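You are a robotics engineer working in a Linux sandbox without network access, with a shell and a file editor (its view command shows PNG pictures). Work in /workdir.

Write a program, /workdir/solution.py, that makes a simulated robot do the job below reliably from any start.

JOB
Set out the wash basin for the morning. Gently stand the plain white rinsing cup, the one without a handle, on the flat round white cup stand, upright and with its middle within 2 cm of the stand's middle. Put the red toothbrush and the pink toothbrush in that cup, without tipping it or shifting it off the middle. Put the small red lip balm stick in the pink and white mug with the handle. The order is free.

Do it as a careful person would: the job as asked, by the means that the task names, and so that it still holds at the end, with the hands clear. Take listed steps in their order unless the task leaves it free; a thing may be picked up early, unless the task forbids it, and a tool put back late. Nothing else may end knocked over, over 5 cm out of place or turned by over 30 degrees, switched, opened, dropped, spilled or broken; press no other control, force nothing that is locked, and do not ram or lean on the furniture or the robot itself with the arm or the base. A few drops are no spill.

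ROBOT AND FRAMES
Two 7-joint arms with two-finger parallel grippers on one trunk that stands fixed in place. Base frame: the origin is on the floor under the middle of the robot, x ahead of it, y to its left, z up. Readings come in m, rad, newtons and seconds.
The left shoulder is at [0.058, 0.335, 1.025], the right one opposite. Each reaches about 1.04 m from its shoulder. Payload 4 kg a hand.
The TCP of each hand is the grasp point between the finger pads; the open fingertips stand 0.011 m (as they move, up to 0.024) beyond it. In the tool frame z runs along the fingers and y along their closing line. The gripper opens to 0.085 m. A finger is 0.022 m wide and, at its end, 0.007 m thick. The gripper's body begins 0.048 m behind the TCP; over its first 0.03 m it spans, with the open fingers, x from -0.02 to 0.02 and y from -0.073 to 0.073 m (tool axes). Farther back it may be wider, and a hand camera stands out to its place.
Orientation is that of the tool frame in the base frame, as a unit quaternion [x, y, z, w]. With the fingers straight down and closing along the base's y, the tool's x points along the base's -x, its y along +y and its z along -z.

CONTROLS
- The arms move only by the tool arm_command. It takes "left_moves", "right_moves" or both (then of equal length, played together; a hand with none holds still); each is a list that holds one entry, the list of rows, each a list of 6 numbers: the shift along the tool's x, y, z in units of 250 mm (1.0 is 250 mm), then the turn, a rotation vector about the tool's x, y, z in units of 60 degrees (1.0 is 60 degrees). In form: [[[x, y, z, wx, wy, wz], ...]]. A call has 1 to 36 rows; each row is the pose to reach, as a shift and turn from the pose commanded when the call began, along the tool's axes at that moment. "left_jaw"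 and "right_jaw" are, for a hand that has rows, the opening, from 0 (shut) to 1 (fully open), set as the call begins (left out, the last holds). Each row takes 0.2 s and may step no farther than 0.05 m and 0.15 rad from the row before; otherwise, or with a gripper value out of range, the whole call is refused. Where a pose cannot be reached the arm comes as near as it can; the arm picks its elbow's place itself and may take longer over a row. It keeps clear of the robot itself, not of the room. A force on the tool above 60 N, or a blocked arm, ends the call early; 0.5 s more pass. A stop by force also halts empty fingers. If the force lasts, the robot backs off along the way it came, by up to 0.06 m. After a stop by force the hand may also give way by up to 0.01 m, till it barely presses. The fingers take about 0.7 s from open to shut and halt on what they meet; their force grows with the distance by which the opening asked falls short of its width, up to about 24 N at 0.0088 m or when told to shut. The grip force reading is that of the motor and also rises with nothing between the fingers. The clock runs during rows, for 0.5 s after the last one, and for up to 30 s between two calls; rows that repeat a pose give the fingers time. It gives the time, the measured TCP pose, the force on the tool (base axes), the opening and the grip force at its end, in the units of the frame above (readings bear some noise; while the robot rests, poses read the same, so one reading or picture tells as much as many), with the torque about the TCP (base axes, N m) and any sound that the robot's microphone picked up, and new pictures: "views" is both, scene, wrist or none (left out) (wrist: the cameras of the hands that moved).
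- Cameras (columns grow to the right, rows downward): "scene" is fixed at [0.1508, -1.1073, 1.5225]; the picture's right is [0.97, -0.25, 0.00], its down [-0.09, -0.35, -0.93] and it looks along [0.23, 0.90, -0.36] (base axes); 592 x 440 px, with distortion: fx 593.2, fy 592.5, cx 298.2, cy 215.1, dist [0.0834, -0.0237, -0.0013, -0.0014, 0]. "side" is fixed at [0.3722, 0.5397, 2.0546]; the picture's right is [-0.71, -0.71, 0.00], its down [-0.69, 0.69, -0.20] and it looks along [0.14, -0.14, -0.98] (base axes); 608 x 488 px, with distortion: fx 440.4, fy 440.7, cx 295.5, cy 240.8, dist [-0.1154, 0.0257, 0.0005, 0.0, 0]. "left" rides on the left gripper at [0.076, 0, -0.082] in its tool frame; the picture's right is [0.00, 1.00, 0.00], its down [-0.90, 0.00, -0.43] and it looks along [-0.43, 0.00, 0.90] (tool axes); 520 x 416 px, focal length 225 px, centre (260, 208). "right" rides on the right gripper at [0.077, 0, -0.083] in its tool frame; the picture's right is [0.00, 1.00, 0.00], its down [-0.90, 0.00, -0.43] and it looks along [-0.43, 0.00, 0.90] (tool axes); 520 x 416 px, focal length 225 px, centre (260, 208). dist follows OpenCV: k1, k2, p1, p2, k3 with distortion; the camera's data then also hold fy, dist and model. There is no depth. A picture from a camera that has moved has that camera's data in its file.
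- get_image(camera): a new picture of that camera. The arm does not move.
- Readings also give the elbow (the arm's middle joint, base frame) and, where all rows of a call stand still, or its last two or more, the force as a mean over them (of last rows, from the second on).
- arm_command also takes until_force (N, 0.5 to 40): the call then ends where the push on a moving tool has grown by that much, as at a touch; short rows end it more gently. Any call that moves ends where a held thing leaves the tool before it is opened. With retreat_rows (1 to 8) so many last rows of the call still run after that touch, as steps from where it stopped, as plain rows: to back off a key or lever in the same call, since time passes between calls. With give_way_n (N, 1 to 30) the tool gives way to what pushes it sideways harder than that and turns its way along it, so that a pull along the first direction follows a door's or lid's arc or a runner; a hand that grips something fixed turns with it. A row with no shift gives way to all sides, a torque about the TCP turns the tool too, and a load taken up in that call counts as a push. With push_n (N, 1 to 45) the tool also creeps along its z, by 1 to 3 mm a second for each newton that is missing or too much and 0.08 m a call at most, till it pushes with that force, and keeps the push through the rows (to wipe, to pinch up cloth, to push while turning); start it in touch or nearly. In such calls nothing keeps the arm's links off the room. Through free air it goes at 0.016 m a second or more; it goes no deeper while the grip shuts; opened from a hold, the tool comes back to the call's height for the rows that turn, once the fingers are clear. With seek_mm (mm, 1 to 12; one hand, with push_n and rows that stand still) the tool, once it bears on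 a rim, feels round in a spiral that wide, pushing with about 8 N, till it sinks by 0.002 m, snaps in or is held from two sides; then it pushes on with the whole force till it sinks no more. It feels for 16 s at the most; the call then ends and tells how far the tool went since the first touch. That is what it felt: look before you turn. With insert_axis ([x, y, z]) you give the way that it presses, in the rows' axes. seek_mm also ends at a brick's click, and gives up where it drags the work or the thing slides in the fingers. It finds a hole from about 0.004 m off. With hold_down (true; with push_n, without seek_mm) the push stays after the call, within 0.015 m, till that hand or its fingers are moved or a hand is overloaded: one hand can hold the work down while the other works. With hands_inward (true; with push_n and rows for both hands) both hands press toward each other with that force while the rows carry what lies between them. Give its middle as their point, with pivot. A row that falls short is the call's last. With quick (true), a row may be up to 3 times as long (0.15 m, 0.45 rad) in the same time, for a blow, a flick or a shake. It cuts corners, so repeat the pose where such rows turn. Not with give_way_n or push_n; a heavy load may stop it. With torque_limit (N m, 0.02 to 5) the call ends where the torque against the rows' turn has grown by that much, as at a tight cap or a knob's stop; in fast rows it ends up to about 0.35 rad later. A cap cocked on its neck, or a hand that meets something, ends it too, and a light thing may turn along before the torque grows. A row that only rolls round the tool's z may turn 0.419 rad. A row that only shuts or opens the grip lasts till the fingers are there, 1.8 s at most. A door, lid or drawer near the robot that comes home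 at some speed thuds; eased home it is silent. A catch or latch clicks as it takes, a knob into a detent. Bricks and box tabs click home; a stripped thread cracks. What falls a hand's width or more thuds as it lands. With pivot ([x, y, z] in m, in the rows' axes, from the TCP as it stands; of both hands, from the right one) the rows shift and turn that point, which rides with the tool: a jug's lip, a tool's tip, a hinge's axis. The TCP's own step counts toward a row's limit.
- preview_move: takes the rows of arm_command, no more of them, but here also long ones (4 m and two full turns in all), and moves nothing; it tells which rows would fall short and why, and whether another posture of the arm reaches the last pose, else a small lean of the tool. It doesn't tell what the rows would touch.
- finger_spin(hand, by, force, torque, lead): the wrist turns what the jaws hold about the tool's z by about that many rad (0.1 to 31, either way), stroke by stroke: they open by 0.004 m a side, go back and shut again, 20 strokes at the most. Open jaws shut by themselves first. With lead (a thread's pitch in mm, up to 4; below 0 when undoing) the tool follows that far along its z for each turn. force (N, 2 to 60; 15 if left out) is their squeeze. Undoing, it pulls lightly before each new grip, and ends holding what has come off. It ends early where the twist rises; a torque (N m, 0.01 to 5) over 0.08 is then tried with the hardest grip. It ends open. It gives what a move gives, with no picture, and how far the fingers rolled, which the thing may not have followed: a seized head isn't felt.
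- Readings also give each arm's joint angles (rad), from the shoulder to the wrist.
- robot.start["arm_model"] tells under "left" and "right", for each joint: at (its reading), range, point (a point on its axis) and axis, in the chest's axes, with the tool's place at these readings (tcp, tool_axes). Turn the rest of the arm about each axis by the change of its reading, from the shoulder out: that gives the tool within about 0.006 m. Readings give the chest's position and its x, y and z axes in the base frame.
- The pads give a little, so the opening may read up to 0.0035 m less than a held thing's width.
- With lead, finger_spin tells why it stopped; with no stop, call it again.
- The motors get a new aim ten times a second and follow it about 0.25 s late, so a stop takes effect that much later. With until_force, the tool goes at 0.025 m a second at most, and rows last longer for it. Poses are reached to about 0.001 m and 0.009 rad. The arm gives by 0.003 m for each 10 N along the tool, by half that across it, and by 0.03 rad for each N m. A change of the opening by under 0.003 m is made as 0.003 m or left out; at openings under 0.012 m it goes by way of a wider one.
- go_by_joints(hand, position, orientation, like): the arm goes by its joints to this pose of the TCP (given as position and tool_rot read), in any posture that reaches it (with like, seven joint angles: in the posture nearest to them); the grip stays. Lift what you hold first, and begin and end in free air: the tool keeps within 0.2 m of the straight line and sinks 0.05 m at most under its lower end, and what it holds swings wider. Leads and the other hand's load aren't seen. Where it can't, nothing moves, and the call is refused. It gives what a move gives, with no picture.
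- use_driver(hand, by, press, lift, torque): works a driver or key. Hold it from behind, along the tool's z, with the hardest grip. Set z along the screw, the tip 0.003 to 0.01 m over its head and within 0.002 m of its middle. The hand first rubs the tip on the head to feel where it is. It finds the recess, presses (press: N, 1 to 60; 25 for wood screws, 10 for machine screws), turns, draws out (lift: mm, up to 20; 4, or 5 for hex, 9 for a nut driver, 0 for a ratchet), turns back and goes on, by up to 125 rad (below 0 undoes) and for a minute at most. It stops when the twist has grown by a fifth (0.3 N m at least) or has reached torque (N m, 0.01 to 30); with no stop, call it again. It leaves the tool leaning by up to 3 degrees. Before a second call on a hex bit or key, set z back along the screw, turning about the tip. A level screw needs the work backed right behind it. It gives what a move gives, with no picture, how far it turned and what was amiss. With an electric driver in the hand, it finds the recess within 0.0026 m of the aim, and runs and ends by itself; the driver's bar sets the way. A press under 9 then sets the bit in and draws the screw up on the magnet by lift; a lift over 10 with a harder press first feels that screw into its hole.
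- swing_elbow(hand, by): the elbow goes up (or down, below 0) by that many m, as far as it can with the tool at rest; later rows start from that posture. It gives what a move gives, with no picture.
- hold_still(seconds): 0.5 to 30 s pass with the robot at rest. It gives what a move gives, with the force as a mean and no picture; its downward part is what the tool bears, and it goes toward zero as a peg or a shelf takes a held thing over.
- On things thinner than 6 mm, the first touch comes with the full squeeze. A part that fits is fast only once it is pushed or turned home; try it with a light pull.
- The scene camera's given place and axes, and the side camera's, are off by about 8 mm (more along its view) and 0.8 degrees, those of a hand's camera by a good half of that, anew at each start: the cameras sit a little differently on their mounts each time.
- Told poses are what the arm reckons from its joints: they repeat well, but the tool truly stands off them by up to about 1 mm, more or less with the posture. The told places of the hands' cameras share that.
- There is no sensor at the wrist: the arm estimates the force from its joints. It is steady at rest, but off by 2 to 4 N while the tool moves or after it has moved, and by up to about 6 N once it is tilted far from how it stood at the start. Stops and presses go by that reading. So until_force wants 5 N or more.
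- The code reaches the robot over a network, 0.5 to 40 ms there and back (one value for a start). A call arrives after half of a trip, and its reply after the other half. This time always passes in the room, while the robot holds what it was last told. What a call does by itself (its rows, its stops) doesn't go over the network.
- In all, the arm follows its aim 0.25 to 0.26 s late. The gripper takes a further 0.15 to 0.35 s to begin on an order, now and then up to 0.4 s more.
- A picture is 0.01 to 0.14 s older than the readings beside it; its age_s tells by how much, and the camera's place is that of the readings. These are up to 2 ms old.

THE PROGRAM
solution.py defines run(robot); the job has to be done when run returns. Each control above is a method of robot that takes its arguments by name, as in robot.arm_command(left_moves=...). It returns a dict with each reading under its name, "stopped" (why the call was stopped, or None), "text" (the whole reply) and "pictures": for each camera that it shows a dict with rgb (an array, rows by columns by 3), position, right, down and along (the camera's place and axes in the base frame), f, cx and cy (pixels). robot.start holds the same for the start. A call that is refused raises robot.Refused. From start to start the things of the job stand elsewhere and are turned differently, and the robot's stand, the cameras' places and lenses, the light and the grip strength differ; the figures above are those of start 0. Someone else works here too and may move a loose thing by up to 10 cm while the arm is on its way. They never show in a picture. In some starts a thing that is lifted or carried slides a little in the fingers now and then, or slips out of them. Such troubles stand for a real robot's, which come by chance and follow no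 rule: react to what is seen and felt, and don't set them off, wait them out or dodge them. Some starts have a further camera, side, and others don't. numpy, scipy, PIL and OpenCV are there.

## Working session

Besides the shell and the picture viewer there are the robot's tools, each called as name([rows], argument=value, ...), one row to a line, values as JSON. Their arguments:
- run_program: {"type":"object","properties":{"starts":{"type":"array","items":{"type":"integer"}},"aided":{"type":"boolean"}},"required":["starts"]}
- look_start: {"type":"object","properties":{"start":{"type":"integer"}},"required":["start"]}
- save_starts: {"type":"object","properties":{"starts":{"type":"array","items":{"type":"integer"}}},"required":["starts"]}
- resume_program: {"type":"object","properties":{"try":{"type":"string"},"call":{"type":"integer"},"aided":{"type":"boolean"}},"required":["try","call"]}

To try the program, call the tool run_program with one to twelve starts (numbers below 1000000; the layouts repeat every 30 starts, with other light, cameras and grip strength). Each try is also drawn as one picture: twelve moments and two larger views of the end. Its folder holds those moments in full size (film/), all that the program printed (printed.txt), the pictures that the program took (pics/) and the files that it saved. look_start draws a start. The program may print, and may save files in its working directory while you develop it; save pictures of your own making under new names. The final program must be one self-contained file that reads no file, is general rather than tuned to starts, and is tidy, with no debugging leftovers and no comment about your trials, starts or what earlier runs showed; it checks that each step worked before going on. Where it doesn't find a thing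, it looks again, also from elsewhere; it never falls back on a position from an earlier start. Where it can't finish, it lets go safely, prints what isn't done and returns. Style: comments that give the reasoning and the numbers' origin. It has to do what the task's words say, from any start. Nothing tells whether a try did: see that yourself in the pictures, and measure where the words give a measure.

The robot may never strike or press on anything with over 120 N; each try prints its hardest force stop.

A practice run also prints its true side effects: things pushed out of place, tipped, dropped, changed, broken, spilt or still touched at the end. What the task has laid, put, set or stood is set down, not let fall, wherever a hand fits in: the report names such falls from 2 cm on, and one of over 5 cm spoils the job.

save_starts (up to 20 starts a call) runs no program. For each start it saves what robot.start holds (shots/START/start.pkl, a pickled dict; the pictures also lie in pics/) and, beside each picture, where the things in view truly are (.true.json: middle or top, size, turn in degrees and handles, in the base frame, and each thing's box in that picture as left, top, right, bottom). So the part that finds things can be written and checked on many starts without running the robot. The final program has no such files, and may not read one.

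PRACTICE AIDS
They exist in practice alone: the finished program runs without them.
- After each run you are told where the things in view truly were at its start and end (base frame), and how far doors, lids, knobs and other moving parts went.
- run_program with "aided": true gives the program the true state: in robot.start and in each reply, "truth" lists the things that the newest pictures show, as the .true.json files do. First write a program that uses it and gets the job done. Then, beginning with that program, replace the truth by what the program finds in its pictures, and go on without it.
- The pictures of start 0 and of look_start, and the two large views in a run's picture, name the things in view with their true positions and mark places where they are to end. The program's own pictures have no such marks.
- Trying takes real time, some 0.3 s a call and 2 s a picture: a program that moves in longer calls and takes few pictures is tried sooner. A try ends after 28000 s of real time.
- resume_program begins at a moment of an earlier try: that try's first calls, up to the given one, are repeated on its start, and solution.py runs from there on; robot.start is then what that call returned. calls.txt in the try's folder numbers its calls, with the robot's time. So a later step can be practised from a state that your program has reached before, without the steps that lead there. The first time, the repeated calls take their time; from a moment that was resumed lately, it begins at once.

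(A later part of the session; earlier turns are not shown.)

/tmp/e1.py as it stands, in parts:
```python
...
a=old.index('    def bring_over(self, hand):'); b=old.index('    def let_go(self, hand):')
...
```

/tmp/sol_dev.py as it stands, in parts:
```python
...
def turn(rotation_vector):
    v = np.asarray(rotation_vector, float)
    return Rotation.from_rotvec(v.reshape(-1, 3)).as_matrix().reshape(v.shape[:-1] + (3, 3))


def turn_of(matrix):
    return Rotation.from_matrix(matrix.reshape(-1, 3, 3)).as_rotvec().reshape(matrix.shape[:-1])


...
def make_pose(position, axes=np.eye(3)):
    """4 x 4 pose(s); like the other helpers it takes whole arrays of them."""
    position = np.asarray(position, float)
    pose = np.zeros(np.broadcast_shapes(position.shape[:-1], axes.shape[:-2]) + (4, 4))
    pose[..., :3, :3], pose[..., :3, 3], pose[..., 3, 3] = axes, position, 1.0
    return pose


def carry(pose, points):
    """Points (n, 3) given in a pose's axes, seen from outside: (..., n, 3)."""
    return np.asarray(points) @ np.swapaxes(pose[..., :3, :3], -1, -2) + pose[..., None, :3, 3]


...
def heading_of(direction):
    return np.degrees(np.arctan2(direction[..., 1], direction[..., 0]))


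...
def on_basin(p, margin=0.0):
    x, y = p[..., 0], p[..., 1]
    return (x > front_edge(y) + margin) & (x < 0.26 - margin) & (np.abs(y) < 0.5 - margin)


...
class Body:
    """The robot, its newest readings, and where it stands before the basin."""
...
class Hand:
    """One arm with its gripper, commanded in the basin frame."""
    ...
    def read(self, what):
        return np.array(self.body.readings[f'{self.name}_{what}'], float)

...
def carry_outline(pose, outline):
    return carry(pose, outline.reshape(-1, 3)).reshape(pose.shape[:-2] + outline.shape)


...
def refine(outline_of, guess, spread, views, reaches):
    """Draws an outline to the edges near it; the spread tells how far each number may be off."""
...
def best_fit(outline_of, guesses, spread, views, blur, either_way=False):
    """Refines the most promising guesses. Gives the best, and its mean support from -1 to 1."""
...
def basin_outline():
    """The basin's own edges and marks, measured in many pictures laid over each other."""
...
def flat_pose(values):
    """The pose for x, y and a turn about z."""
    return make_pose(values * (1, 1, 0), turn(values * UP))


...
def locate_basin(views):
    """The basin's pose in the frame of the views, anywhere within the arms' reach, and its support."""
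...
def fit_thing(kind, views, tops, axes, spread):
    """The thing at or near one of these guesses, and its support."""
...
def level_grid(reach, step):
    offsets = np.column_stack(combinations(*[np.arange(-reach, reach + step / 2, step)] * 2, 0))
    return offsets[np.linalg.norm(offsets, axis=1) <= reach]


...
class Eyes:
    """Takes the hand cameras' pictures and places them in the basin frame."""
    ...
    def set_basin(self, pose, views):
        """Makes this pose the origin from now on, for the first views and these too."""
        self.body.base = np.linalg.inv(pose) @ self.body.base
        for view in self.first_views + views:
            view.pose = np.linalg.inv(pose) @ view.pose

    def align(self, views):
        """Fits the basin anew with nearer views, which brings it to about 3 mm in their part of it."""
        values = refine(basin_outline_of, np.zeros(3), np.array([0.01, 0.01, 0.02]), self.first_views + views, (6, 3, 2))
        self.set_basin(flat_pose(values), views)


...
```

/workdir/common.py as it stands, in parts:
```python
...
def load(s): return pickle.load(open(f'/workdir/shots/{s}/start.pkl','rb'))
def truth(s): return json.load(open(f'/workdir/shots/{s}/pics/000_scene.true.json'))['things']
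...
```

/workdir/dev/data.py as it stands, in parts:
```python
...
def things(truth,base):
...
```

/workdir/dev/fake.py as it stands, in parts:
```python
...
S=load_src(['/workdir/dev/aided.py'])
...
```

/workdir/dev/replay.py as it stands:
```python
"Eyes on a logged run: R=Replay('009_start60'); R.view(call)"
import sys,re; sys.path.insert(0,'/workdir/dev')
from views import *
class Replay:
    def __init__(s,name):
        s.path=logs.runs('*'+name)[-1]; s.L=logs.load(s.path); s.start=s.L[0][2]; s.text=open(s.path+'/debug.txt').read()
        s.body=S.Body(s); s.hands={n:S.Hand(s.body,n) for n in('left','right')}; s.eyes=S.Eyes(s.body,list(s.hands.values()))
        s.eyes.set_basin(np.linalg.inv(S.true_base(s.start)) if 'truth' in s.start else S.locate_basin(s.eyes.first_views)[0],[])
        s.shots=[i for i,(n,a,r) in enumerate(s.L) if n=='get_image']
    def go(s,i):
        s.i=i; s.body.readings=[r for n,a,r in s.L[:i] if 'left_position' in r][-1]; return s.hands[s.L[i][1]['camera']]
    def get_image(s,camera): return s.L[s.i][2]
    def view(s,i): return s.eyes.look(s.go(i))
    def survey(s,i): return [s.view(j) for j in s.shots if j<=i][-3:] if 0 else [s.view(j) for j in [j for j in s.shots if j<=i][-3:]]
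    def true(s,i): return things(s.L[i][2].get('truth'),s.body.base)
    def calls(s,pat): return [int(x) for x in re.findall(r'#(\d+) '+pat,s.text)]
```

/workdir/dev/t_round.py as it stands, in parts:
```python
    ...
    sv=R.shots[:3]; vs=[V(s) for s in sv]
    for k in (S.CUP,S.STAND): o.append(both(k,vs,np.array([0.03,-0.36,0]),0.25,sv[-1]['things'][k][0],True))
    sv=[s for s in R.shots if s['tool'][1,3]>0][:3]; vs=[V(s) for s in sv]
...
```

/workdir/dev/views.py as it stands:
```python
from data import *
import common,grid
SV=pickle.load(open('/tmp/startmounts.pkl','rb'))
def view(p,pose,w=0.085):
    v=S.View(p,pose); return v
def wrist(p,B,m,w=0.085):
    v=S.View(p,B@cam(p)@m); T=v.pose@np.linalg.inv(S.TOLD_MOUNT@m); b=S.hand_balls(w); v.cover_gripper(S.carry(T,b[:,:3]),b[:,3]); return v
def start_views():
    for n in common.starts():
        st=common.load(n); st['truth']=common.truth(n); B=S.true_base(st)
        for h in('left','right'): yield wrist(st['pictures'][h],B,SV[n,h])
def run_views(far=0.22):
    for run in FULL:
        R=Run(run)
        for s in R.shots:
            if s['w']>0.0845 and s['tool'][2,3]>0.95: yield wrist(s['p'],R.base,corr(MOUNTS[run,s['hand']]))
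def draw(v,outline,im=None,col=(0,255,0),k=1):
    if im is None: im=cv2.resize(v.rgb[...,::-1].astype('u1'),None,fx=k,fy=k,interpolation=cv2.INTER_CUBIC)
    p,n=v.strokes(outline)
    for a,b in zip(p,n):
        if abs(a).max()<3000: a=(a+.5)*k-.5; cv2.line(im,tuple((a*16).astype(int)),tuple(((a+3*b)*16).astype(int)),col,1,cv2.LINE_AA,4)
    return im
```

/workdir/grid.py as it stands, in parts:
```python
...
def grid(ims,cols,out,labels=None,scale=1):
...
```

```bash
cd /workdir && cat > dev/t_map.py <<'E'
import sys,glob; sys.path.insert(0,'/workdir/dev')
from replay import *
name=sys.argv[1]; R=Replay(name); i=int(re.findall(r'found #(\d+) cup stand',R.text)[0]); V=R.survey(i)
print({h.name:(np.round(1000*e[:3,3],1),np.degrees(S.turn_of(e[:3,:3])).round(2)) for h,e in R.eyes.errors.items()})
allv=R.eyes.first_views+V
ims=[draw(v,S.basin_outline(),col=(0,255,0),k=1.5) for v in allv]
old=R.body.base.copy(); R.eyes.align(V); print('align moved',S.carry(R.body.base@np.linalg.inv(old),[(0.08,-0.36,0.85)])-(0.08,-0.36,0.85))
ims=[draw(v,S.basin_outline(),im,col=(0,0,255),k=1.5) for v,im in zip(allv,ims)]
grid.grid(ims,2,'/workdir/v/a.png',[str(k) for k in range(5)],1)
E
python3 dev/t_map.py 010_start106
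```

```text
{'left': (array([-1.5, -0.7,  0.8]), array([ 0.08, -0.28,  0.6 ])), 'right': (array([1. , 2.3, 7.1]), array([-0.12,  0.02,  0.04]))}
align moved [[-0.0028 -0.0006  0.    ]]
```

View /workdir/v/a.png

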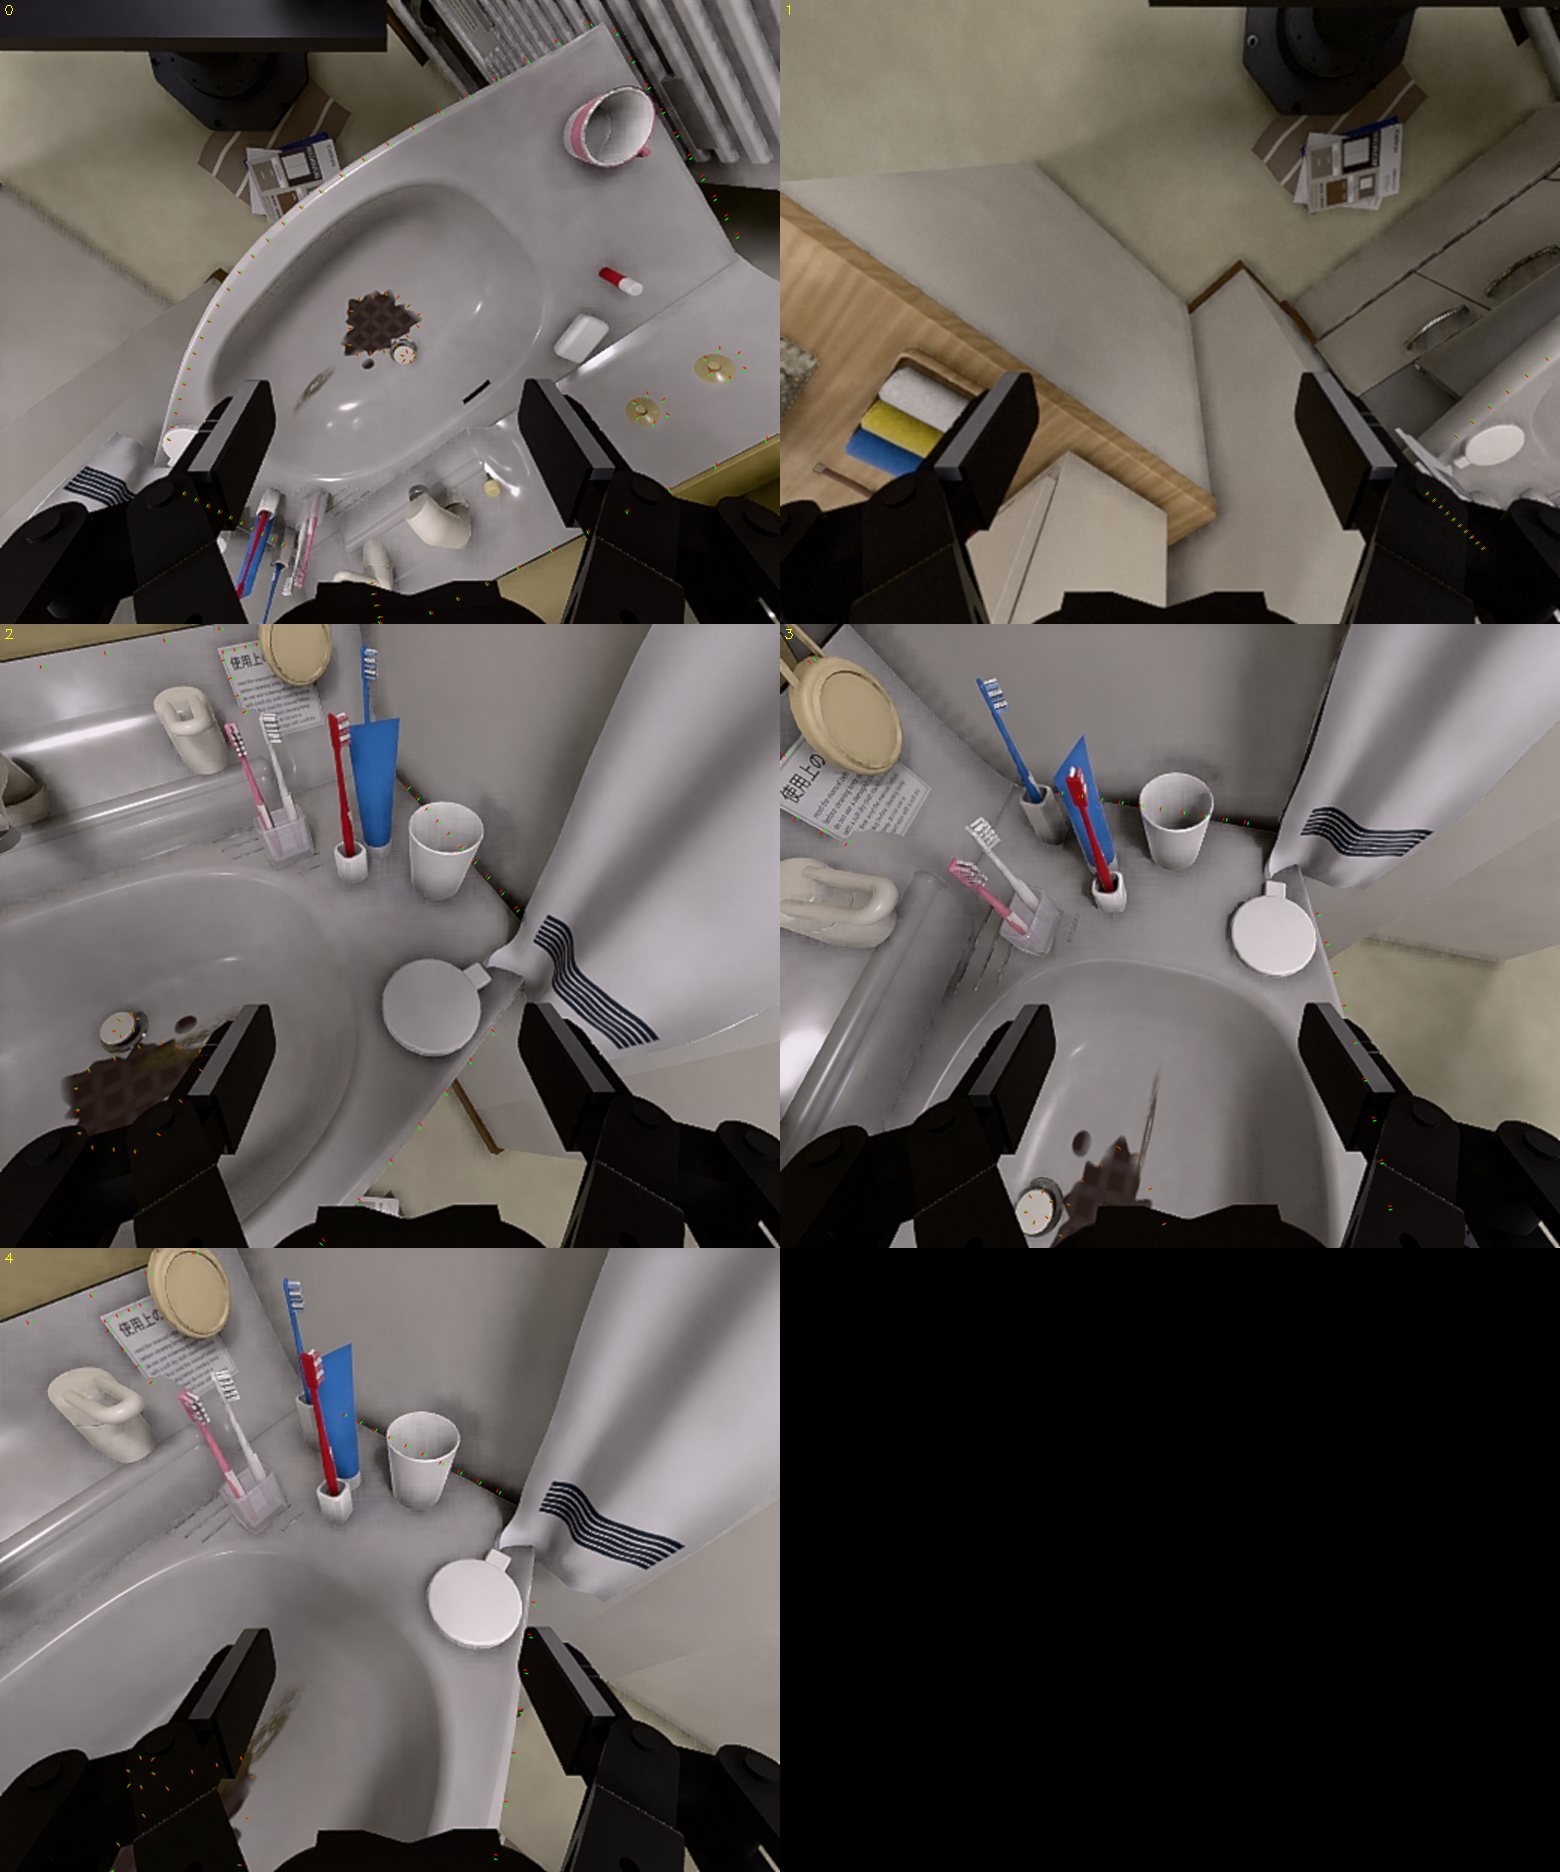

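```bash
cd /workdir && cat > dev/t_group.py <<'E'
import sys; sys.path.insert(0,'/workdir/dev')
from data import *
import common,json
class Rb: pass
out={}
for n in map(int,sys.argv[1:]):
    r=Rb(); r.start=common.load(n); T=common.truth(n); T=T['things'] if isinstance(T,dict) else T
    body=S.Body(r); hands=[S.Hand(body,h) for h in('left','right')]; eyes=S.Eyes(body,hands)
    pose,s=S.locate_basin(eyes.first_views); eyes.set_basin(pose,[]); yaw=S.heading_of(body.base[:3,0])
    o=[]
    for x in T:
        if 'centre' not in x: continue
        c=S.carry(body.base,[x['centre']])[0]
        if x['name'] in('rinsing cup','cup stand','lip balm stick','gargling mug'): continue
        if S.on_basin(c,-0.05) and c[2]<1.0: o.append((x['name'][:5]+x['name'][-3:],round(1000*c[0]),round(1000*c[1]),round((x['yaw']+yaw+180)%360-180)))
    print(n,'s%.2f'%s,' '.join('%s(%d,%d,%d)'%x for x in o),flush=True)
E
(python3 dev/t_group.py $(seq 0 14) > /tmp/g1.txt & python3 dev/t_group.py $(seq 15 29) > /tmp/g2.txt; wait); cat /tmp/g1.txt /tmp/g2.txt | sed 's/toothush/B/g; s/toothand/H/g; s/toothube/T/g' | cut -c1-220
```

```text
0 s0.64 B(79,-354,10) B(140,-284,-90)
1 s0.55 B(84,-353,10) B(146,-283,-90)
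2 s0.57 B(79,-359,10) B(141,-288,-90)
3 s0.64 B(81,-355,10) B(143,-285,-90) soap bar(201,270,-70)
4 s0.59 B(83,-361,10) B(144,-291,-90)
5 s0.51 B(87,-355,11) B(148,-284,-89)
6 s0.54 B(80,-357,10) B(141,-288,-90)
7 s0.56 B(86,-351,10) B(147,-281,-90)
8 s0.57 B(79,-352,10) B(141,-282,-90)
9 s0.45 B(80,-352,10) B(141,-282,-90)
10 s0.66 B(80,-358,10) B(141,-288,-90) B(143,-318,-30) whiteand(80,-354,-80) T(105,-401,-100)
11 s0.51 B(84,-353,10) B(144,-283,-90)
12 s0.51 B(81,-353,10) B(142,-282,-90) soap bar(197,272,-70)
13 s0.54 B(83,-354,10) B(143,-283,-90)
14 s0.50 B(84,-356,10) B(145,-287,-90)Traceback (most recent call last):
  File "/workdir/dev/t_group.py", line 15, in <module>
    if S.on_basin(c,-0.05) and c[2]<1.0: o.append((x['name'][:5]+x['name'][-3:],round(1000*c[0]),round(1000*c[1]),round((x['yaw']+yaw+180)%360-180)))
                                                                                                                         ~^^^^^^^
KeyError: 'yaw'
```

```bash
cd /workdir && sed -i "s/if 'centre' not in x: continue/if 'centre' not in x or 'yaw' not in x: continue/" dev/t_group.py; (python3 dev/t_group.py $(seq 15 22) > /tmp/g1.txt & python3 dev/t_group.py $(seq 23 31) > /tmp/g2.txt; wait); cat /tmp/g1.txt /tmp/g2.txt | sed 's/toothush/B/g; s/toothand/H/g; s/toothube/T/g' | cut -c1-220; python3 - <<'E'
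import sys; sys.path.insert(0,'/workdir/dev')
from replay import *
for name in('010_start106','010_start110','010_start105','010_start109'):
    R=Replay(name); i=int(re.findall(r'found #(\d+) cup stand',R.text)[0])
    T=R.L[i][2]['truth']; T=T['things'] if isinstance(T,dict) else T
    T+=(lambda t:t['things'] if isinstance(t,dict) else t)(R.start['truth'])
    yaw=S.heading_of(R.body.base[:3,0]); o={}
    for x in T:
        c=S.carry(R.body.base,[x.get('centre',x.get('top',[0,0,0]))])[0]
        o[x['name'][:12]+str(round(max(x.get('size',[0]))*1000))+str(round(c[1]*20))]=(round(1000*c[0]),round(1000*c[1]),round((x.get('yaw',0)+yaw+180)%360-180))
    print(name,o)
E
```

```text
15 s0.56 B(70,-354,9) B(132,-284,-91) soap bar(199,269,-71)
16 s0.53 B(78,-356,10) B(140,-286,-90)
17 s0.60 B(80,-358,10) B(141,-288,-90)
18 s0.65 B(81,-358,10) B(142,-287,-90)
19 s0.54 B(79,-358,10) B(141,-289,-90)
20 s0.48 B(94,-355,9) B(155,-285,-91)
21 s0.43 B(81,-353,10) B(143,-282,-90)
22 s0.58 B(80,-356,10) B(141,-286,-90)
23 s0.54 B(88,-351,10) B(149,-281,-90)
24 s0.59 B(78,-359,10) B(138,-289,-90)
25 s0.61 B(80,-355,10) B(141,-285,-90)
26 s0.56 B(81,-356,10) B(142,-286,-90)
27 s0.48 B(83,-355,10) B(144,-285,-90)
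28 s0.61 B(82,-361,10) B(143,-290,-90)
29 s0.53 B(78,-354,10) B(140,-285,-90)
30 s0.58 B(79,-354,10) B(141,-285,-90)
31 s0.68 B(82,-354,10) B(144,-284,-90) soap bar(199,271,-70)
010_start106 {'rinsing cup85-9': (25, -435, -90), 'cup stand113-7': (-103, -358, 93), 'toothbrush175-7': (81, -355, 10), 'toothbrush155-6': (141, -285, -90), 'lip balm sti687': (138, 353, -96), 'gargling mug959': (-26, 433, 19), 'hand towel0-9': (-146, -451, -45), 'white toothb45-7': (80, -352, -80), 'toothpaste t155-8': (105, -399, -100), 'clear toothb60-6': (145, -298, -90), 'toothbrush175-9': (172, -428, -50), 'basin tap0-5': (262, -255, -45), 'tall toothbr70-8': (175, -425, -90), 'scalp brush122-8': (281, -394, -90), 'rolled hand 125-17': (-799, -831, -86), 'mirror heate05': (233, 248, -45), 'mirror light05': (233, 248, -45)}
010_start110 {'rinsing cup85-9': (25, -436, -90), 'cup stand113-7': (-99, -344, 159), 'toothbrush175-7': (81, -356, 10), 'toothbrush155-6': (141, -286, -90), 'lip balm sti6810': (101, 490, -3), 'gargling mug958': (218, 380, -176), 'hand towel0-9': (-147, -450, 0), 'white toothb45-7': (80, -352, -80), 'toothpaste t155-8': (105, -398, -100), 'clear toothb60-6': (145, -298, -90), 'tissue box23514': (-169, 702, -76), 'toothbrush175-9': (172, -428, -50), 'flat tray31014': (-169, 706, -76), 'basin tap0-5': (260, -256, 0), 'tall toothbr70-9': (174, -426, -90)}
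010_start105 {'rinsing cup85-8': (0, -406, -87), 'cup stand113-7': (-97, -359, -90), 'toothbrush175-7': (81, -355, 10), 'toothbrush155-6': (142, -285, -90), 'lip balm sti689': (200, 471, -142), 'gargling mug957': (-4, 372, -61), 'hand towel0-9': (-146, -451, -45), 'white toothb45-7': (80, -352, -80), 'toothpaste t155-8': (105, -399, -100), 'clear toothb60-6': (145, -298, -90), 'rolled hand 125-17': (-799, -831, -86), 'toothbrush175-9': (172, -428, -50), 'basin tap0-5': (262, -255, -45), 'hot towel ca0-19': (-639, -932, -45), 'rolled hand 125-18': (-795, -890, -86), 'mirror heate05': (233, 248, -45), 'mirror light05': (233, 248, -45), 'bamboo tray200-18': (-795, -890, -86), 'hot towel ca270-19': (-530, -930, -90), 'rolled hand 125-19': (-791, -950, -86)}
010_start109 {'rinsing cup85-9': (25, -435, -90), 'cup stand113-7': (-91, -334, -13), 'toothbrush175-7': (80, -355, 10), 'toothbrush155-6': (141, -286, -90), 'lip balm sti688': (182, 386, 68), 'gargling mug957': (-38, 370, -28), 'hand towel0-9': (-146, -451, -45), 'white toothb45-7': (80, -352, -80), 'toothpaste t155-8': (105, -399, -100), 'clear toothb60-6': (145, -298, -90), 'toothbrush175-9': (172, -428, -50), 'basin tap0-5': (261, -256, -45), 'tall toothbr70-9': (175, -426, -90), 'scalp brush122-8': (281, -395, -90), 'drain knob00': (267, 19, -45)}
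```

```bash
cd /workdir && cat > dev/t_align.py <<'E'
import sys,glob,os,copy; sys.path.insert(0,'/workdir/dev')
from replay import *
inv=np.linalg.inv
def prep(path):
    name=path.split('/')[-1]; cache='/tmp/al_%s.pkl'%name
    if os.path.exists(cache): return pickle.load(open(cache,'rb'))
    R=Replay(name); true=R.body.base.copy(); R.eyes.set_basin(true,[])
    R.eyes.set_basin(S.locate_basin(R.eyes.first_views)[0],[]); out=dict(name=name,true=true,base=R.body.base.copy(),first=R.eyes.first_views,err={h.name:e for h,e in R.eyes.errors.items()})
    for key,pat in (('R','cup stand'),('L','mug')):
        m=re.findall(r'found #(\d+) '+pat,R.text)
        i=int(m[0]); out[key]=R.survey(i); out[key+'hand']=R.L[i][1]['camera']; out[key+'true']={k.name:c for k,(c,x) in things(R.L[i][2]['truth'],np.eye(4)).items()}
    for v in out['first']+out['R']+out['L']: v.slopes={}
    pickle.dump(out,open(cache,'wb')); return out
def align(D,key,spread,reaches,depth):
    hand=D[key+'hand']; own=[D['first'][hand=='right']]+D[key]
    pivot=S.carry(inv(S.TOLD_MOUNT),[(0,0,depth)])[0]
    def swing(v): return S.make_pose(pivot,S.turn(v[...,3:]))@S.make_pose(-pivot)
    def outline_of(v,view):
        pose=S.flat_pose(v[...,:3])
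        if view in own: pose=view.pose@inv(view.pose@swing(v))@pose
        return S.carry_outline(pose,S.basin_outline())
    v=S.refine(outline_of,np.zeros(6),np.array([0.01,0.01,0.02,*spread]),D['first']+D[key],reaches)
    P=inv(S.flat_pose(v[:3])); D['base']=P@D['base']
    for w in D['first']+D['R']+D['L']: w.pose=P@w.pose
    for w in [D['first'][hand=='right']]+(D['R'] if D['Rhand']==hand else [])+(D['L'] if D['Lhand']==hand else []): w.pose=w.pose@swing(v)
    return v
def mm(v): return '('+' '.join('%3.0f'%(1000*x) for x in v)+')'
if __name__=='__main__':
    spread,reaches,depth=eval(sys.argv[1]); A=[]
    for path in sorted(glob.glob('/workdir/runs/009*')+glob.glob('/workdir/runs/010*')):
        D=prep(path); o=[]; row=[]
        for key,p,kinds in (('R',(0.08,-0.36,0.85),(S.CUP,S.STAND,S.RED)),('L',(0.08,0.4,0.85),(S.MUG,S.BALM))):
            v=align(D,key,spread,reaches,depth); off=(S.carry(D['base']@inv(D['true']),[p])[0]-p)[:2]; o+=[key,mm(off),str(np.degrees(v[3:]).round(1))]; row.append(np.linalg.norm(off))
            for k in kinds:
                if k.name not in D[key+'true']: row.append(0); continue
                c=S.carry(D['base'],[D[key+'true'][k.name]])[0]
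                t,s=S.fit_thing(k,D[key],c+S.UP*k.length/2+S.level_grid(0.006,0.003),S.UP,S.LOOSE); e=t.top-(c+S.UP*k.length/2)-(k is S.RED)*np.array([-0.001,0.0035,0]); o.append(mm(e)); row.append(np.linalg.norm(e))
        A.append(row)
        if len(sys.argv)>2: print(D['name'][-3:],*o,flush=True)
    print(sys.argv[1],'rms',(1000*np.sqrt(np.mean(np.square(A),0))).round(1),'max',(1000*np.max(A,0)).round(1))
E
python3 dev/t_align.py "((1e-6,)*3,(6,3,2),-0.02)" v; python3 dev/t_align.py "((0.008,0.008,0.002),(6,6,3,2),-0.02)" v
```

```text
t60 R ( -0  -1) [ 0.  0. -0.] ( -1   1   1) ( -1   2  -1) ( -7  -5   0) L (  0  -0) [-0.  0.  0.] ( -0   1  -0) ( -0   1  -1)
t61 R (  1   0) [-0. -0. -0.] ( -2   0   1) ( -3   2  -0) ( -5  -3  -0) L ( -1   1) [ 0. -0. -0.] ( -1  -0   1) ( -2  -3   0)
t65 R ( -2   1) [-0.  0. -0.] (  0   1   2) ( -0   1   0) ( -7  -7   2) L (  1   0) [-0. -0.  0.] ( -2  -1   0) ( -1  -0   0)
t69 R (  0  -0) [ 0.  0. -0.] ( -1   1   1) ( -1   3  -1) ( -5  -4   0) L ( -1   0) [-0. -0.  0.] ( -1  -2   1) ( -1  -0  -0)
t71 R ( -4   2) [-0.  0. -0.] ( -1   1   1) ( -1   2  -0) (  1  -0   0) L (  2  -1) [ 0.  0. -0.] ( -1  -0  -1) ( -1   0  -1)
t73 R ( -3  -1) [-0. -0. -0.] ( -1   2   4) (  0   2   2) (  1   0   2) L (  9   1) [ 0. -0.  0.] ( -1  -1  -2) (  1  -1   1)
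t83 R ( -2   1) [ 0.  0. -0.] ( -0   2  -0) ( -1   3  -4) ( -5  -4   0) L ( -0   1) [-0.  0.  0.] ( -0  -0   0) (  0   1  -1)
t85 R (  2  -1) [0. 0. 0.] ( -1   2   0) ( -2   2  -0) ( -1  -0   1) L (  4   2) [-0. -0.  0.] ( -1  -3  -0) ( -2  -0  -1)
100 R ( -2  -3) [-0.  0. -0.] ( -1   2   0) ( -1   4  -2) (  2   0  -0) L ( -2  -0) [ 0. -0. -0.] (  0  -0   1) ( -1  -1   0)
102 R ( -1   0) [-0. -0. -0.] (  0   1   2) ( -1   1  -0) ( -5  -4   0) L (  1  -1) [-0. -0.  0.] ( -1  -1   1) ( -0  -0   1)
104 R ( -1   1) [-0. -0.  0.] ( -0   1   3) ( -2   1   1) ( -5  -4   0) L ( -1  -1) [-0. -0.  0.] (  1  -1   2) ( -2  -1   2)
105 R (  1  -2) [-0. -0. -0.] ( -2   0   5) ( -2   0   4) ( -5  -4   0) L ( -2  -1) [-0. -0. -0.] (  1  -2   1) ( -1  -1   2)
106 R ( 14   9) [-0. -0. -0.] ( -1   3  -1) (  1   4  -5) ( -2  -0   0) L (  4   3) [ 0.  0. -0.] ( -1   2   3) ( -3   0  -1)
107 R ( -0  -0) [-0.  0. -0.] ( -2   1   3) ( -1   1   1) ( -5  -4   0) L ( -0  -1) [-0. -0.  0.] ( -1  -1   3) ( -1  -1   2)
109 R (  0   1) [-0.  0. -0.] ( -2   0   2) ( -2   1   0) ( -2  -4   0) L (  1   0) [-0.  0.  0.] ( -1  -1   1) ( -2  -1   1)
110 R ( 14  -0) [-0.  0. -0.] ( -1  -1  -1) ( -2   0  -2) ( -2  -0   0) L ( 18   2) [ 0. -0. -0.] (  0  -1  -0) ( -1  -1  -1)
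t92 R ( -3   0) [-0.  0. -0.] ( -0   1   2) ( -0   2  -0) ( -5  -4   0) L (  3  -1) [-0.  0.  0.] ( -1   1   0) ( -0   1   1)
t93 R (  0  -1) [ 0.  0. -0.] ( -1   1   0) ( -2   2  -3) ( -5  -3  -1) L (  0  -1) [0. 0. 0.] ( -1  -1   0) ( -2   0   0)
t96 R ( -0   1) [ 0.  0. -0.] ( -2   0   1) ( -3   1  -2) ( -5  -4   0) L (  3   2) [0. 0. 0.] ( -1  -2  -0) ( -2  -1  -1)
t97 R ( -3   1) [-0.  0. -0.] ( -1   2   3) ( -1   2  -0) ( -2  -4   0) L (  0  -1) [-0.  0.  0.] ( -0   0   3) ( -1   0   1)
((1e-6,)*3,(6,3,2),-0.02) rms [5.2 2.8 3.3 5.5 5.  2.1 2.1] max [16.4  4.9  6.4 10.4 18.3  3.4  3.4]
t60 R ( -0  -0) [-0.   0.3 -0.1] ( -2   1   1) ( -2   2  -0) ( -4  -2  -2) L ( -0   1) [-0.1 -0.1  0. ] ( -0   0  -1) ( -1  -0  -1)
t61 R (  1   0) [-0.2 -0.  -0. ] ( -2   0   0) ( -3   2  -1) ( -5  -3  -1) L ( -0   1) [ 0.1 -0.2 -0. ] ( -2   0   0) ( -2  -2  -1)
t65 R ( -2  -0) [-0.2  0.1 -0. ] ( -0   1   1) ( -1   1  -1) ( -5  -4  -0) L (  2   2) [-0.2 -0.2  0. ] ( -3  -2  -1) ( -2  -1  -2)
t69 R ( -1  -1) [-0.2  0.2  0. ] ( -2   1   1) ( -2   3  -1) ( -5  -4   0) L ( -0  -0) [ 0.2 -0.2  0. ] ( -1  -1   1) ( -1  -0   0)
t71 R (  3  -1) [-0.2  0.3 -0.1] ( -2   1   0) ( -3   2  -1) (  1  -0  -1) L (  0   1) [0.2 0.4 0.1] ( -0  -2   0) ( -0  -1   0)
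t73 R (  0  -3) [-0.7  0.1 -0.1] ( -1   2  -0) ( -1   2  -2) (  1   0  -1) L (  3  -1) [-0.1 -0.8  0. ] ( -3  -0   0) ( -1   3  -1)
t83 R ( -1  -1) [-0.   0.3 -0.1] ( -1   1   0) ( -3   2  -3) ( -6  -3  -3) L ( -0   1) [ 0.  -0.2 -0. ] ( -1  -0   0) (  0   1  -1)
t85 R ( -0  -0) [0.2 0.  0. ] ( -1   2   2) ( -2   1   1) ( -2   1  -2) L (  4   2) [-0.2 -0.1  0. ] ( -1  -2   0) ( -3  -0  -1)
100 R (  1  -3) [-0.1  0.3  0. ] ( -2   2  -0) ( -3   3  -3) (  2  -0  -1) L ( -2  -1) [ 0.1 -0.2  0. ] (  0   1   2) ( -1  -0   1)
102 R ( -1  -0) [-0.3  0.  -0. ] ( -0   1   1) ( -2   1  -2) ( -1  -2  -1) L (  2   0) [ 0.1 -0.2 -0. ] ( -2  -0   0) ( -1   0  -0)
104 R ( -1  -0) [-0.3 -0.  -0. ] ( -1   1   1) ( -2   1  -2) ( -5  -4   0) L (  1  -0) [ 0.3 -0.1  0. ] (  1  -0   2) ( -1   0   2)
105 R ( -1   1) [-0.4 -0.3 -0. ] ( -1   1   2) ( -2   1   0) ( -5  -4   0) L (  1   2) [ 0.  -0.1  0. ] ( -0  -2  -0) ( -2   0  -1)
106 R (  5  -1) [-0.2  1.  -0.1] ( -5   2  -1) ( -3   3  -2) ( -5  -4   0) L ( -1   0) [ 0.3 -0.2 -0. ] (  1  -1   3) ( -2  -2   2)
107 R ( -1  -0) [-0.3  0.1 -0.1] ( -2   1   1) ( -2   2  -0) ( -5  -4   0) L (  0   1) [-0.1 -0.1 -0. ] ( -1  -1   0) ( -2  -1  -1)
109 R (  1   1) [-0.3  0.2 -0. ] ( -3  -0   0) ( -3   1  -1) ( -5  -4   0) L (  1   1) [ 0.2 -0.1 -0. ] ( -1  -1   0) ( -2  -1   0)
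110 R ( 15   0) [-0.4  0.4 -0. ] ( -3  -2  -3) ( -5  -0  -4) ( -5  -4   0) L ( 17   2) [-0.  -0.1  0.1] (  0  -1  -1) ( -1  -1  -1)
t92 R ( -1  -0) [-0.4  0.3 -0.1] ( -1   2   1) ( -2   2  -2) ( -5  -4   0) L (  2   1) [-0.1 -0.1 -0. ] ( -2  -0  -2) ( -0   1  -2)
t93 R ( -0  -1) [-0.   0.2 -0. ] ( -2   1   1) ( -2   2  -2) ( -6  -4  -2) L (  1  -2) [ 0.1 -0.4  0. ] ( -1  -0   0) ( -2   1   0)
t96 R (  1   1) [-0.   0.2 -0. ] ( -2  -0   1) ( -4   1  -2) ( -5  -4   0) L (  3   2) [ 0.2 -0.1  0. ] ( -1  -2   1) ( -1  -1  -0)
t97 R ( -0  -1) [-0.5  0.3 -0. ] ( -2   2   0) ( -3   3  -2) ( -5  -4   0) L ( -0   1) [-0.1 -0.2 -0. ] ( -1  -0  -0) ( -1  -1  -1)
((0.008,0.008,0.002),(6,6,3,2),-0.02) rms [3.9 2.7 3.8 5.6 4.4 2.2 2.1] max [15.1  5.4  6.1  8.  17.2  3.6  3.4]
```

```bash
cd /workdir && cat > dev/t_map.py <<'E'
import sys; sys.path.insert(0,'/workdir/dev')
from t_align import *
D=prep(glob.glob('/workdir/runs/*'+sys.argv[1])[-1]); key=sys.argv[2]
allv=D['first']+D[key]
T=D['base']@inv(D['true'])
ims=[draw(v,S.carry_outline(T,S.basin_outline()),col=(0,255,0),k=1.5) for v in allv]
align(D,key,(0.008,0.008,0.002),(6,6,3,2),-0.02)
ims=[draw(v,S.basin_outline(),im,col=(0,0,255),k=1.5) for v,im in zip(allv,ims)]
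grid.grid(ims[:4],2,'/workdir/v/a.png',[str(k) for k in range(4)],1)
E
python3 dev/t_map.py 010_start110 R
```

```text
(no output)
```

View /workdir/v/a.png

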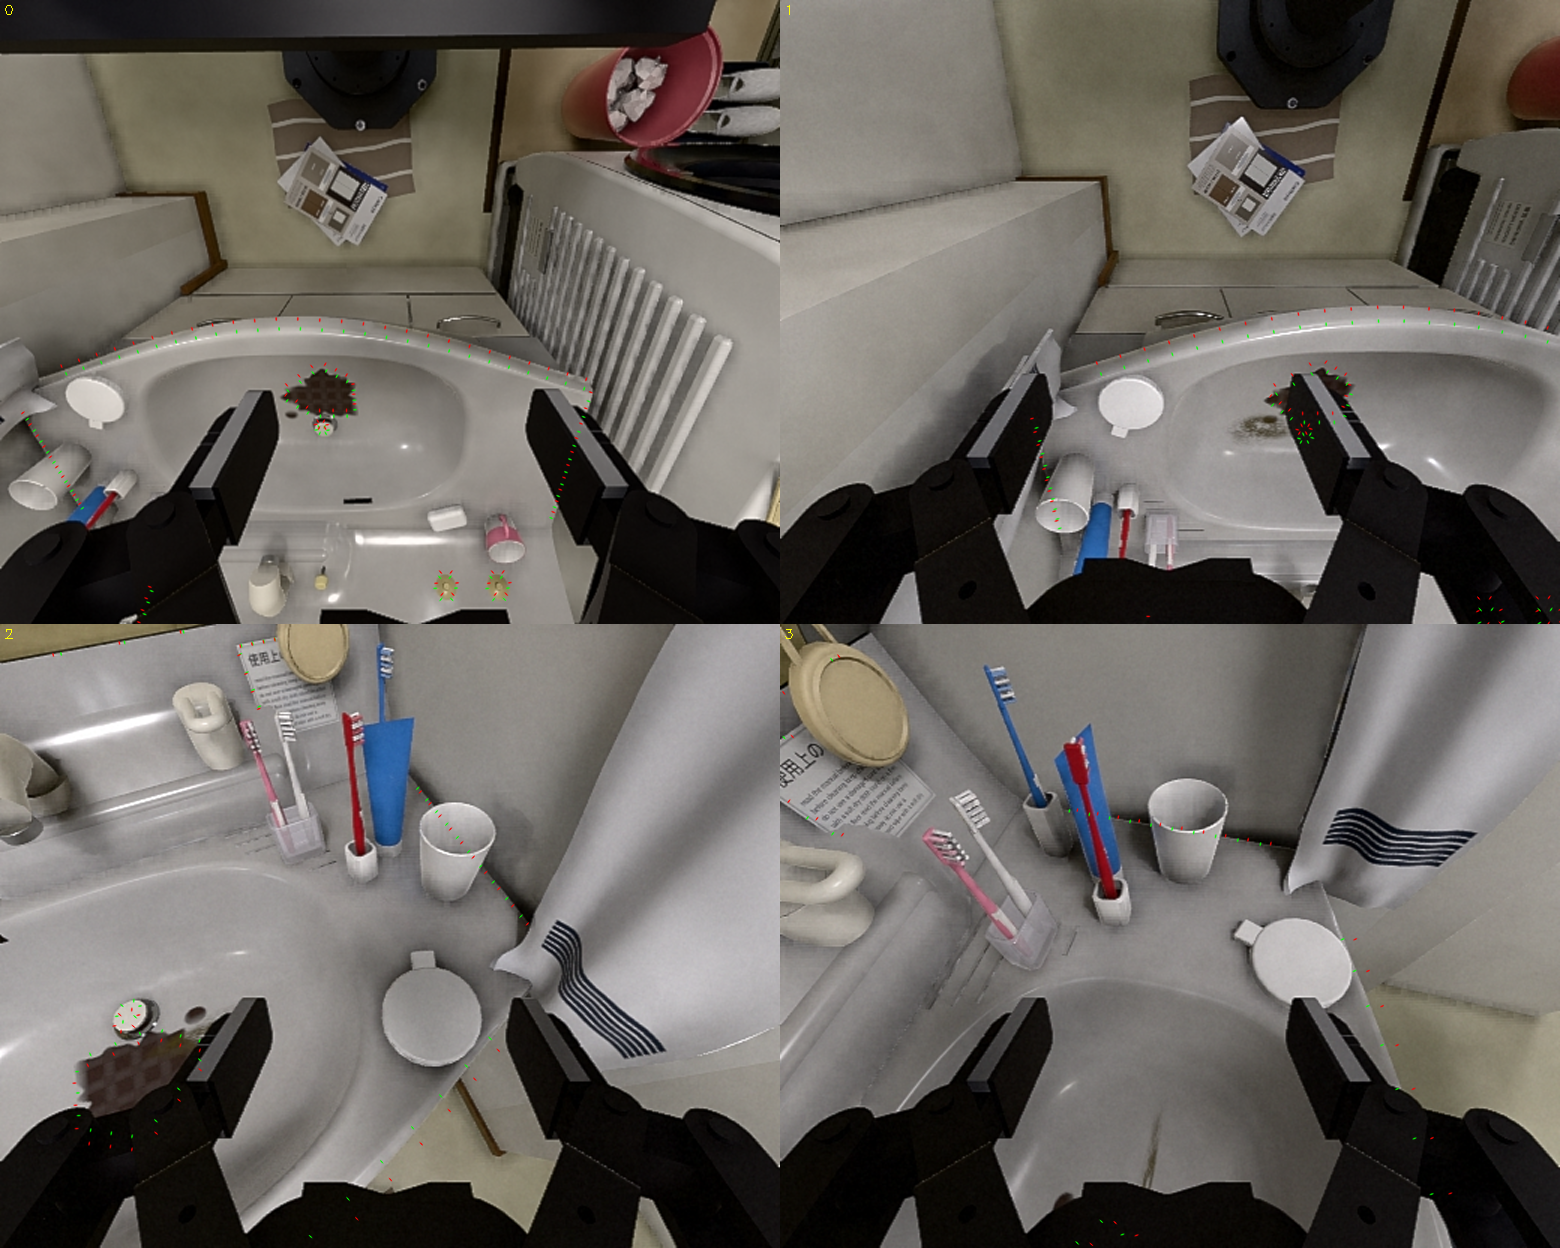

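```bash
cd /workdir && python3 - <<'E'
s=open('dev/t_align.py').read()
s=s.replace("def align(D,key,spread,reaches,depth):","def align(D,key,spread,reaches,depth,first=1):")
s=s.replace("""    v=S.refine(outline_of,np.zeros(6),np.array([0.01,0.01,0.02,*spread]),D['first']+D[key],reaches)
""","""    views=D['first'][:2*first]+D[key]
    if reaches: v=S.refine(outline_of,np.zeros(6),np.array([0.01,0.01,0.02,*spread]),views,reaches)
    else:
        g=np.c_[S.level_grid(0.024,0.004),np.zeros((len(S.level_grid(0.024,0.004)),3))]
        v,s=S.best_fit(outline_of,g,np.array([0.01,0.01,0.02,*spread]),views,3)
""")
s=s.replace("spread,reaches,depth=eval(sys.argv[1])","P=eval(sys.argv[1])").replace("v=align(D,key,spread,reaches,depth)","v=align(D,key,*P)").replace("(S.CUP,S.STAND,S.RED)","(S.CUP,S.STAND)")
open('dev/t_align.py','w').write(s)
E
(python3 dev/t_align.py "((0.008,0.008,0.002),(12,8,6,3,2),-0.02,0)"; python3 dev/t_align.py "((0.008,0.008,0.002),None,-0.02,0)" v ) > /tmp/a1.txt &
(python3 dev/t_align.py "((0.008,0.008,0.002),(12,8,6,3,2),-0.02,1)"; python3 dev/t_align.py "((0.008,0.008,0.002),None,-0.02,1)";  python3 dev/t_align.py "((0.004,0.004,0.002),None,-0.02,0)" ) > /tmp/a2.txt; wait; cat /tmp/a1.txt /tmp/a2.txt
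```

```text
((0.008,0.008,0.002),(12,8,6,3,2),-0.02,0) rms [2.7 2.5 4.2 2.3 2.3 2.6] max [5.4 4.9 6.5 4.2 3.5 3.7]
t60 R (  1  -2) [-0.2  0.1 -0. ] ( -1   1  -0) ( -2   3  -2) L (  1  -1) [ 0.1 -0.3 -0. ] ( -1   1  -1) ( -1   2  -1)
t61 R (  2  -0) [-0.2 -0.  -0. ] ( -2   0  -0) ( -3   2  -1) L (  1  -1) [ 0.2 -0.4  0. ] ( -2   1   1) ( -3  -1  -1)
t65 R (  1  -3) [-0.4 -0.1 -0. ] (  0   1  -1) ( -1   2  -2) L (  2  -1) [ 0.2 -0.4  0. ] ( -3  -0  -0) ( -2   1  -2)
t69 R (  0  -3) [-0.3  0.  -0. ] ( -1   1  -0) ( -2   3  -3) L (  1  -0) [ 0.1 -0.3  0. ] ( -3  -1   1) ( -2   0  -1)
t71 R (  2  -2) [-0.3  0.1 -0. ] ( -2   1  -0) ( -3   2  -2) L ( -0  -2) [ 0.3  0.1 -0. ] ( -1  -1   1) ( -1  -0   1)
t73 R (  2  -2) [-0.6  0.3 -0. ] ( -2   1   0) ( -2   2  -1) L (  2  -1) [-0.1 -0.7  0. ] ( -3  -0   0) ( -1   2   0)
t83 R (  2  -3) [-0.2  0.3 -0. ] ( -1   2  -1) ( -3   3  -5) L (  1  -3) [ 0.3 -0.6  0. ] ( -1   1   1) ( -0   2   0)
t85 R ( -0  -1) [ 0.2 -0.   0. ] ( -1   2   1) ( -2   1   0) L (  4   1) [-0.2 -0.2 -0. ] ( -2  -2  -0) ( -3   1  -2)
100 R (  2  -3) [-0.1  0.4 -0. ] ( -3   2   0) ( -3   3  -2) L ( -2  -2) [ 0.1 -0.2  0. ] ( -0   1   2) ( -1   0   1)
102 R (  0  -1) [-0.4  0.1 -0. ] ( -0   1  -0) ( -2   2  -2) L (  2  -1) [ 0.1 -0.5  0. ] ( -3   0  -0) ( -2   1  -1)
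104 R (  1  -3) [-0.6 -0.2 -0. ] (  0   2  -1) ( -2   2  -4) L (  0  -2) [ 0.3 -0.3  0. ] (  0   2  -0) ( -1   2  -1)
105 R (  0   1) [-0.5 -0.2 -0. ] ( -1   1   1) ( -2   1  -0) L (  1   0) [ 0.1 -0.3  0. ] ( -1  -1  -1) ( -2   2  -2)
106 R (  4  -5) [-0.4  0.5 -0. ] ( -3   3  -2) ( -2   4  -5) L ( -1   0) [ 0.4  0.1 -0. ] (  1  -1   3) ( -2  -2   1)
107 R (  1  -2) [-0.5  0.  -0. ] ( -2   1  -0) ( -2   2  -2) L (  1  -1) [ 0.1 -0.3 -0. ] ( -2  -0   1) ( -2  -1  -1)
109 R (  2  -0) [-0.4  0.2 -0. ] ( -3  -0  -1) ( -3   1  -2) L (  0  -0) [ 0.3 -0.2  0. ] ( -1  -1   0) ( -2  -0  -0)
110 R (  2   0) [ 0.   0.1 -0. ] ( -2  -1  -1) ( -3   0  -2) L (  3  -0) [ 0.2 -0.3 -0. ] ( -1   1   1) ( -2  -0   1)
t92 R (  1  -3) [-0.6  0.1 -0. ] ( -1   2  -1) ( -2   3  -4) L (  2  -2) [ 0.3 -0.4  0. ] ( -3   2  -2) ( -1   3  -2)
t93 R (  1  -3) [-0.3  0.2 -0. ] ( -2   1  -1) ( -3   3  -4) L (  1  -3) [ 0.2 -0.4  0. ] ( -2   0   0) ( -3   1  -0)
t96 R (  1   1) [-0.1  0.1 -0. ] ( -2  -0   0) ( -4   1  -2) L (  1  -0) [ 0.2 -0.4  0. ] ( -1  -1   0) ( -2  -0  -0)
t97 R (  2  -4) [-0.7  0.1 -0. ] ( -2   2  -2) ( -3   3  -3) L (  2  -1) [ 0.2 -0.4  0. ] ( -2   1  -0) ( -2   1  -2)
((0.008,0.008,0.002),None,-0.02,0) rms [2.9 2.5 4.4 2.1 2.3 2.5] max [6.  5.  6.8 4.1 3.4 3.5]
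((0.008,0.008,0.002),(12,8,6,3,2),-0.02,1) rms [3.7 2.6 3.8 2.8 2.2 2.2] max [14.2  5.3  5.8  8.1  3.5  3.3]
((0.008,0.008,0.002),None,-0.02,1) rms [1.9 2.5 3.6 2.  2.1 2. ] max [3.9 5.3 5.2 4.3 3.6 3.4]
((0.004,0.004,0.002),None,-0.02,0) rms [2.5 2.4 4.2 1.7 1.9 2.1] max [6.  4.9 7.1 3.8 3.2 3.3]
```

```bash
cd /workdir && python3 - <<'E'
s=open('dev/t_align.py').read()
s=s.replace("first=1):","first=1,mode=0):").replace("own=[D['first'][hand=='right']]+D[key]","own=[[D['first'][hand=='right']],D['first'],[]][mode]+D[key]")
s=s.replace("    for w in [D['first'][hand=='right']]+(D['R']","    if 0:\n      for w in [D['first'][hand=='right']]+(D['R']")
open('dev/t_align.py','w').write(s)
E
(python3 dev/t_align.py "((0.008,0.008,0.002),None,-0.02,1,0)"; python3 dev/t_align.py "((0.008,0.008,0.002),None,-0.02,1,1)" ) > /tmp/a1.txt &
(python3 dev/t_align.py "((0.008,0.008,0.002),None,-0.02,1,2)"; python3 dev/t_align.py "((0.008,0.008,0.008),None,0,1,1)";  python3 dev/t_align.py "((1e-6,)*3,None,-0.02,0)" ) > /tmp/a2.txt; wait; cat /tmp/a1.txt /tmp/a2.txt
```

```text
((0.008,0.008,0.002),None,-0.02,1,0) rms [1.9 2.8 3.4 1.9 2.1 2.1] max [3.9 4.9 6.3 4.4 3.4 3.4]
((0.008,0.008,0.002),None,-0.02,1,1) rms [2.1 2.8 3.3 1.8 2.1 2.1] max [4.1 4.9 6.3 4.3 3.4 3.4]
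((0.008,0.008,0.002),None,-0.02,1,2) rms [3.4 2.8 3.3 2.9 2.1 2.1] max [12.1  4.9  6.3  7.8  3.4  3.4]
((0.008,0.008,0.008),None,0,1,1) rms [2.4 2.8 3.4 2.1 2.1 2.1] max [4.4 4.8 6.4 4.6 3.4 3.4]
((1e-6,)*3,None,-0.02,0) rms [2.8 2.8 3.4 2.3 2.1 2.1] max [6.  4.9 6.3 4.2 3.4 3.4]
```

```bash
cd /workdir && cat > /tmp/t.py <<'E'
import sys; sys.path.insert(0,'/workdir/dev')
from t_align import *
for yaw in (0.02,0.005):
  A=[]
  for path in sorted(glob.glob('/workdir/runs/009*')+glob.glob('/workdir/runs/010*')):
    D=prep(path); row=[]
    for key in 'RLR':
        v=S.best_fit(S.basin_outline_of,S.level_grid(0.024,0.004),np.array([0.01,0.01,yaw]),D[key],3)[0]
        P=inv(S.flat_pose(v)); D['base']=P@D['base']
        for w in D['first']+D['R']+D['L']: w.pose=P@w.pose
        row+=[np.linalg.norm((S.carry(D['base']@inv(D['true']),[p])[0]-p)[:2]) for p in((0.08,-0.36,0.85),(0.08,0.4,0.85))]
    A.append(row)
  print(yaw,'rms',(1000*np.sqrt(np.mean(np.square(A),0))).round(1),'max',(1000*np.max(A,0)).round(1))
E
python3 /tmp/t.py
```

```text
0.02 rms [2.8 4.5 6.3 2.3 2.8 4.2] max [ 6.  13.7 15.1  4.2  5.9 12.1]
0.005 rms [2.8 4.4 5.1 2.2 2.7 4.2] max [ 5.8 13.8 14.8  4.1  5.9 12.4]
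```

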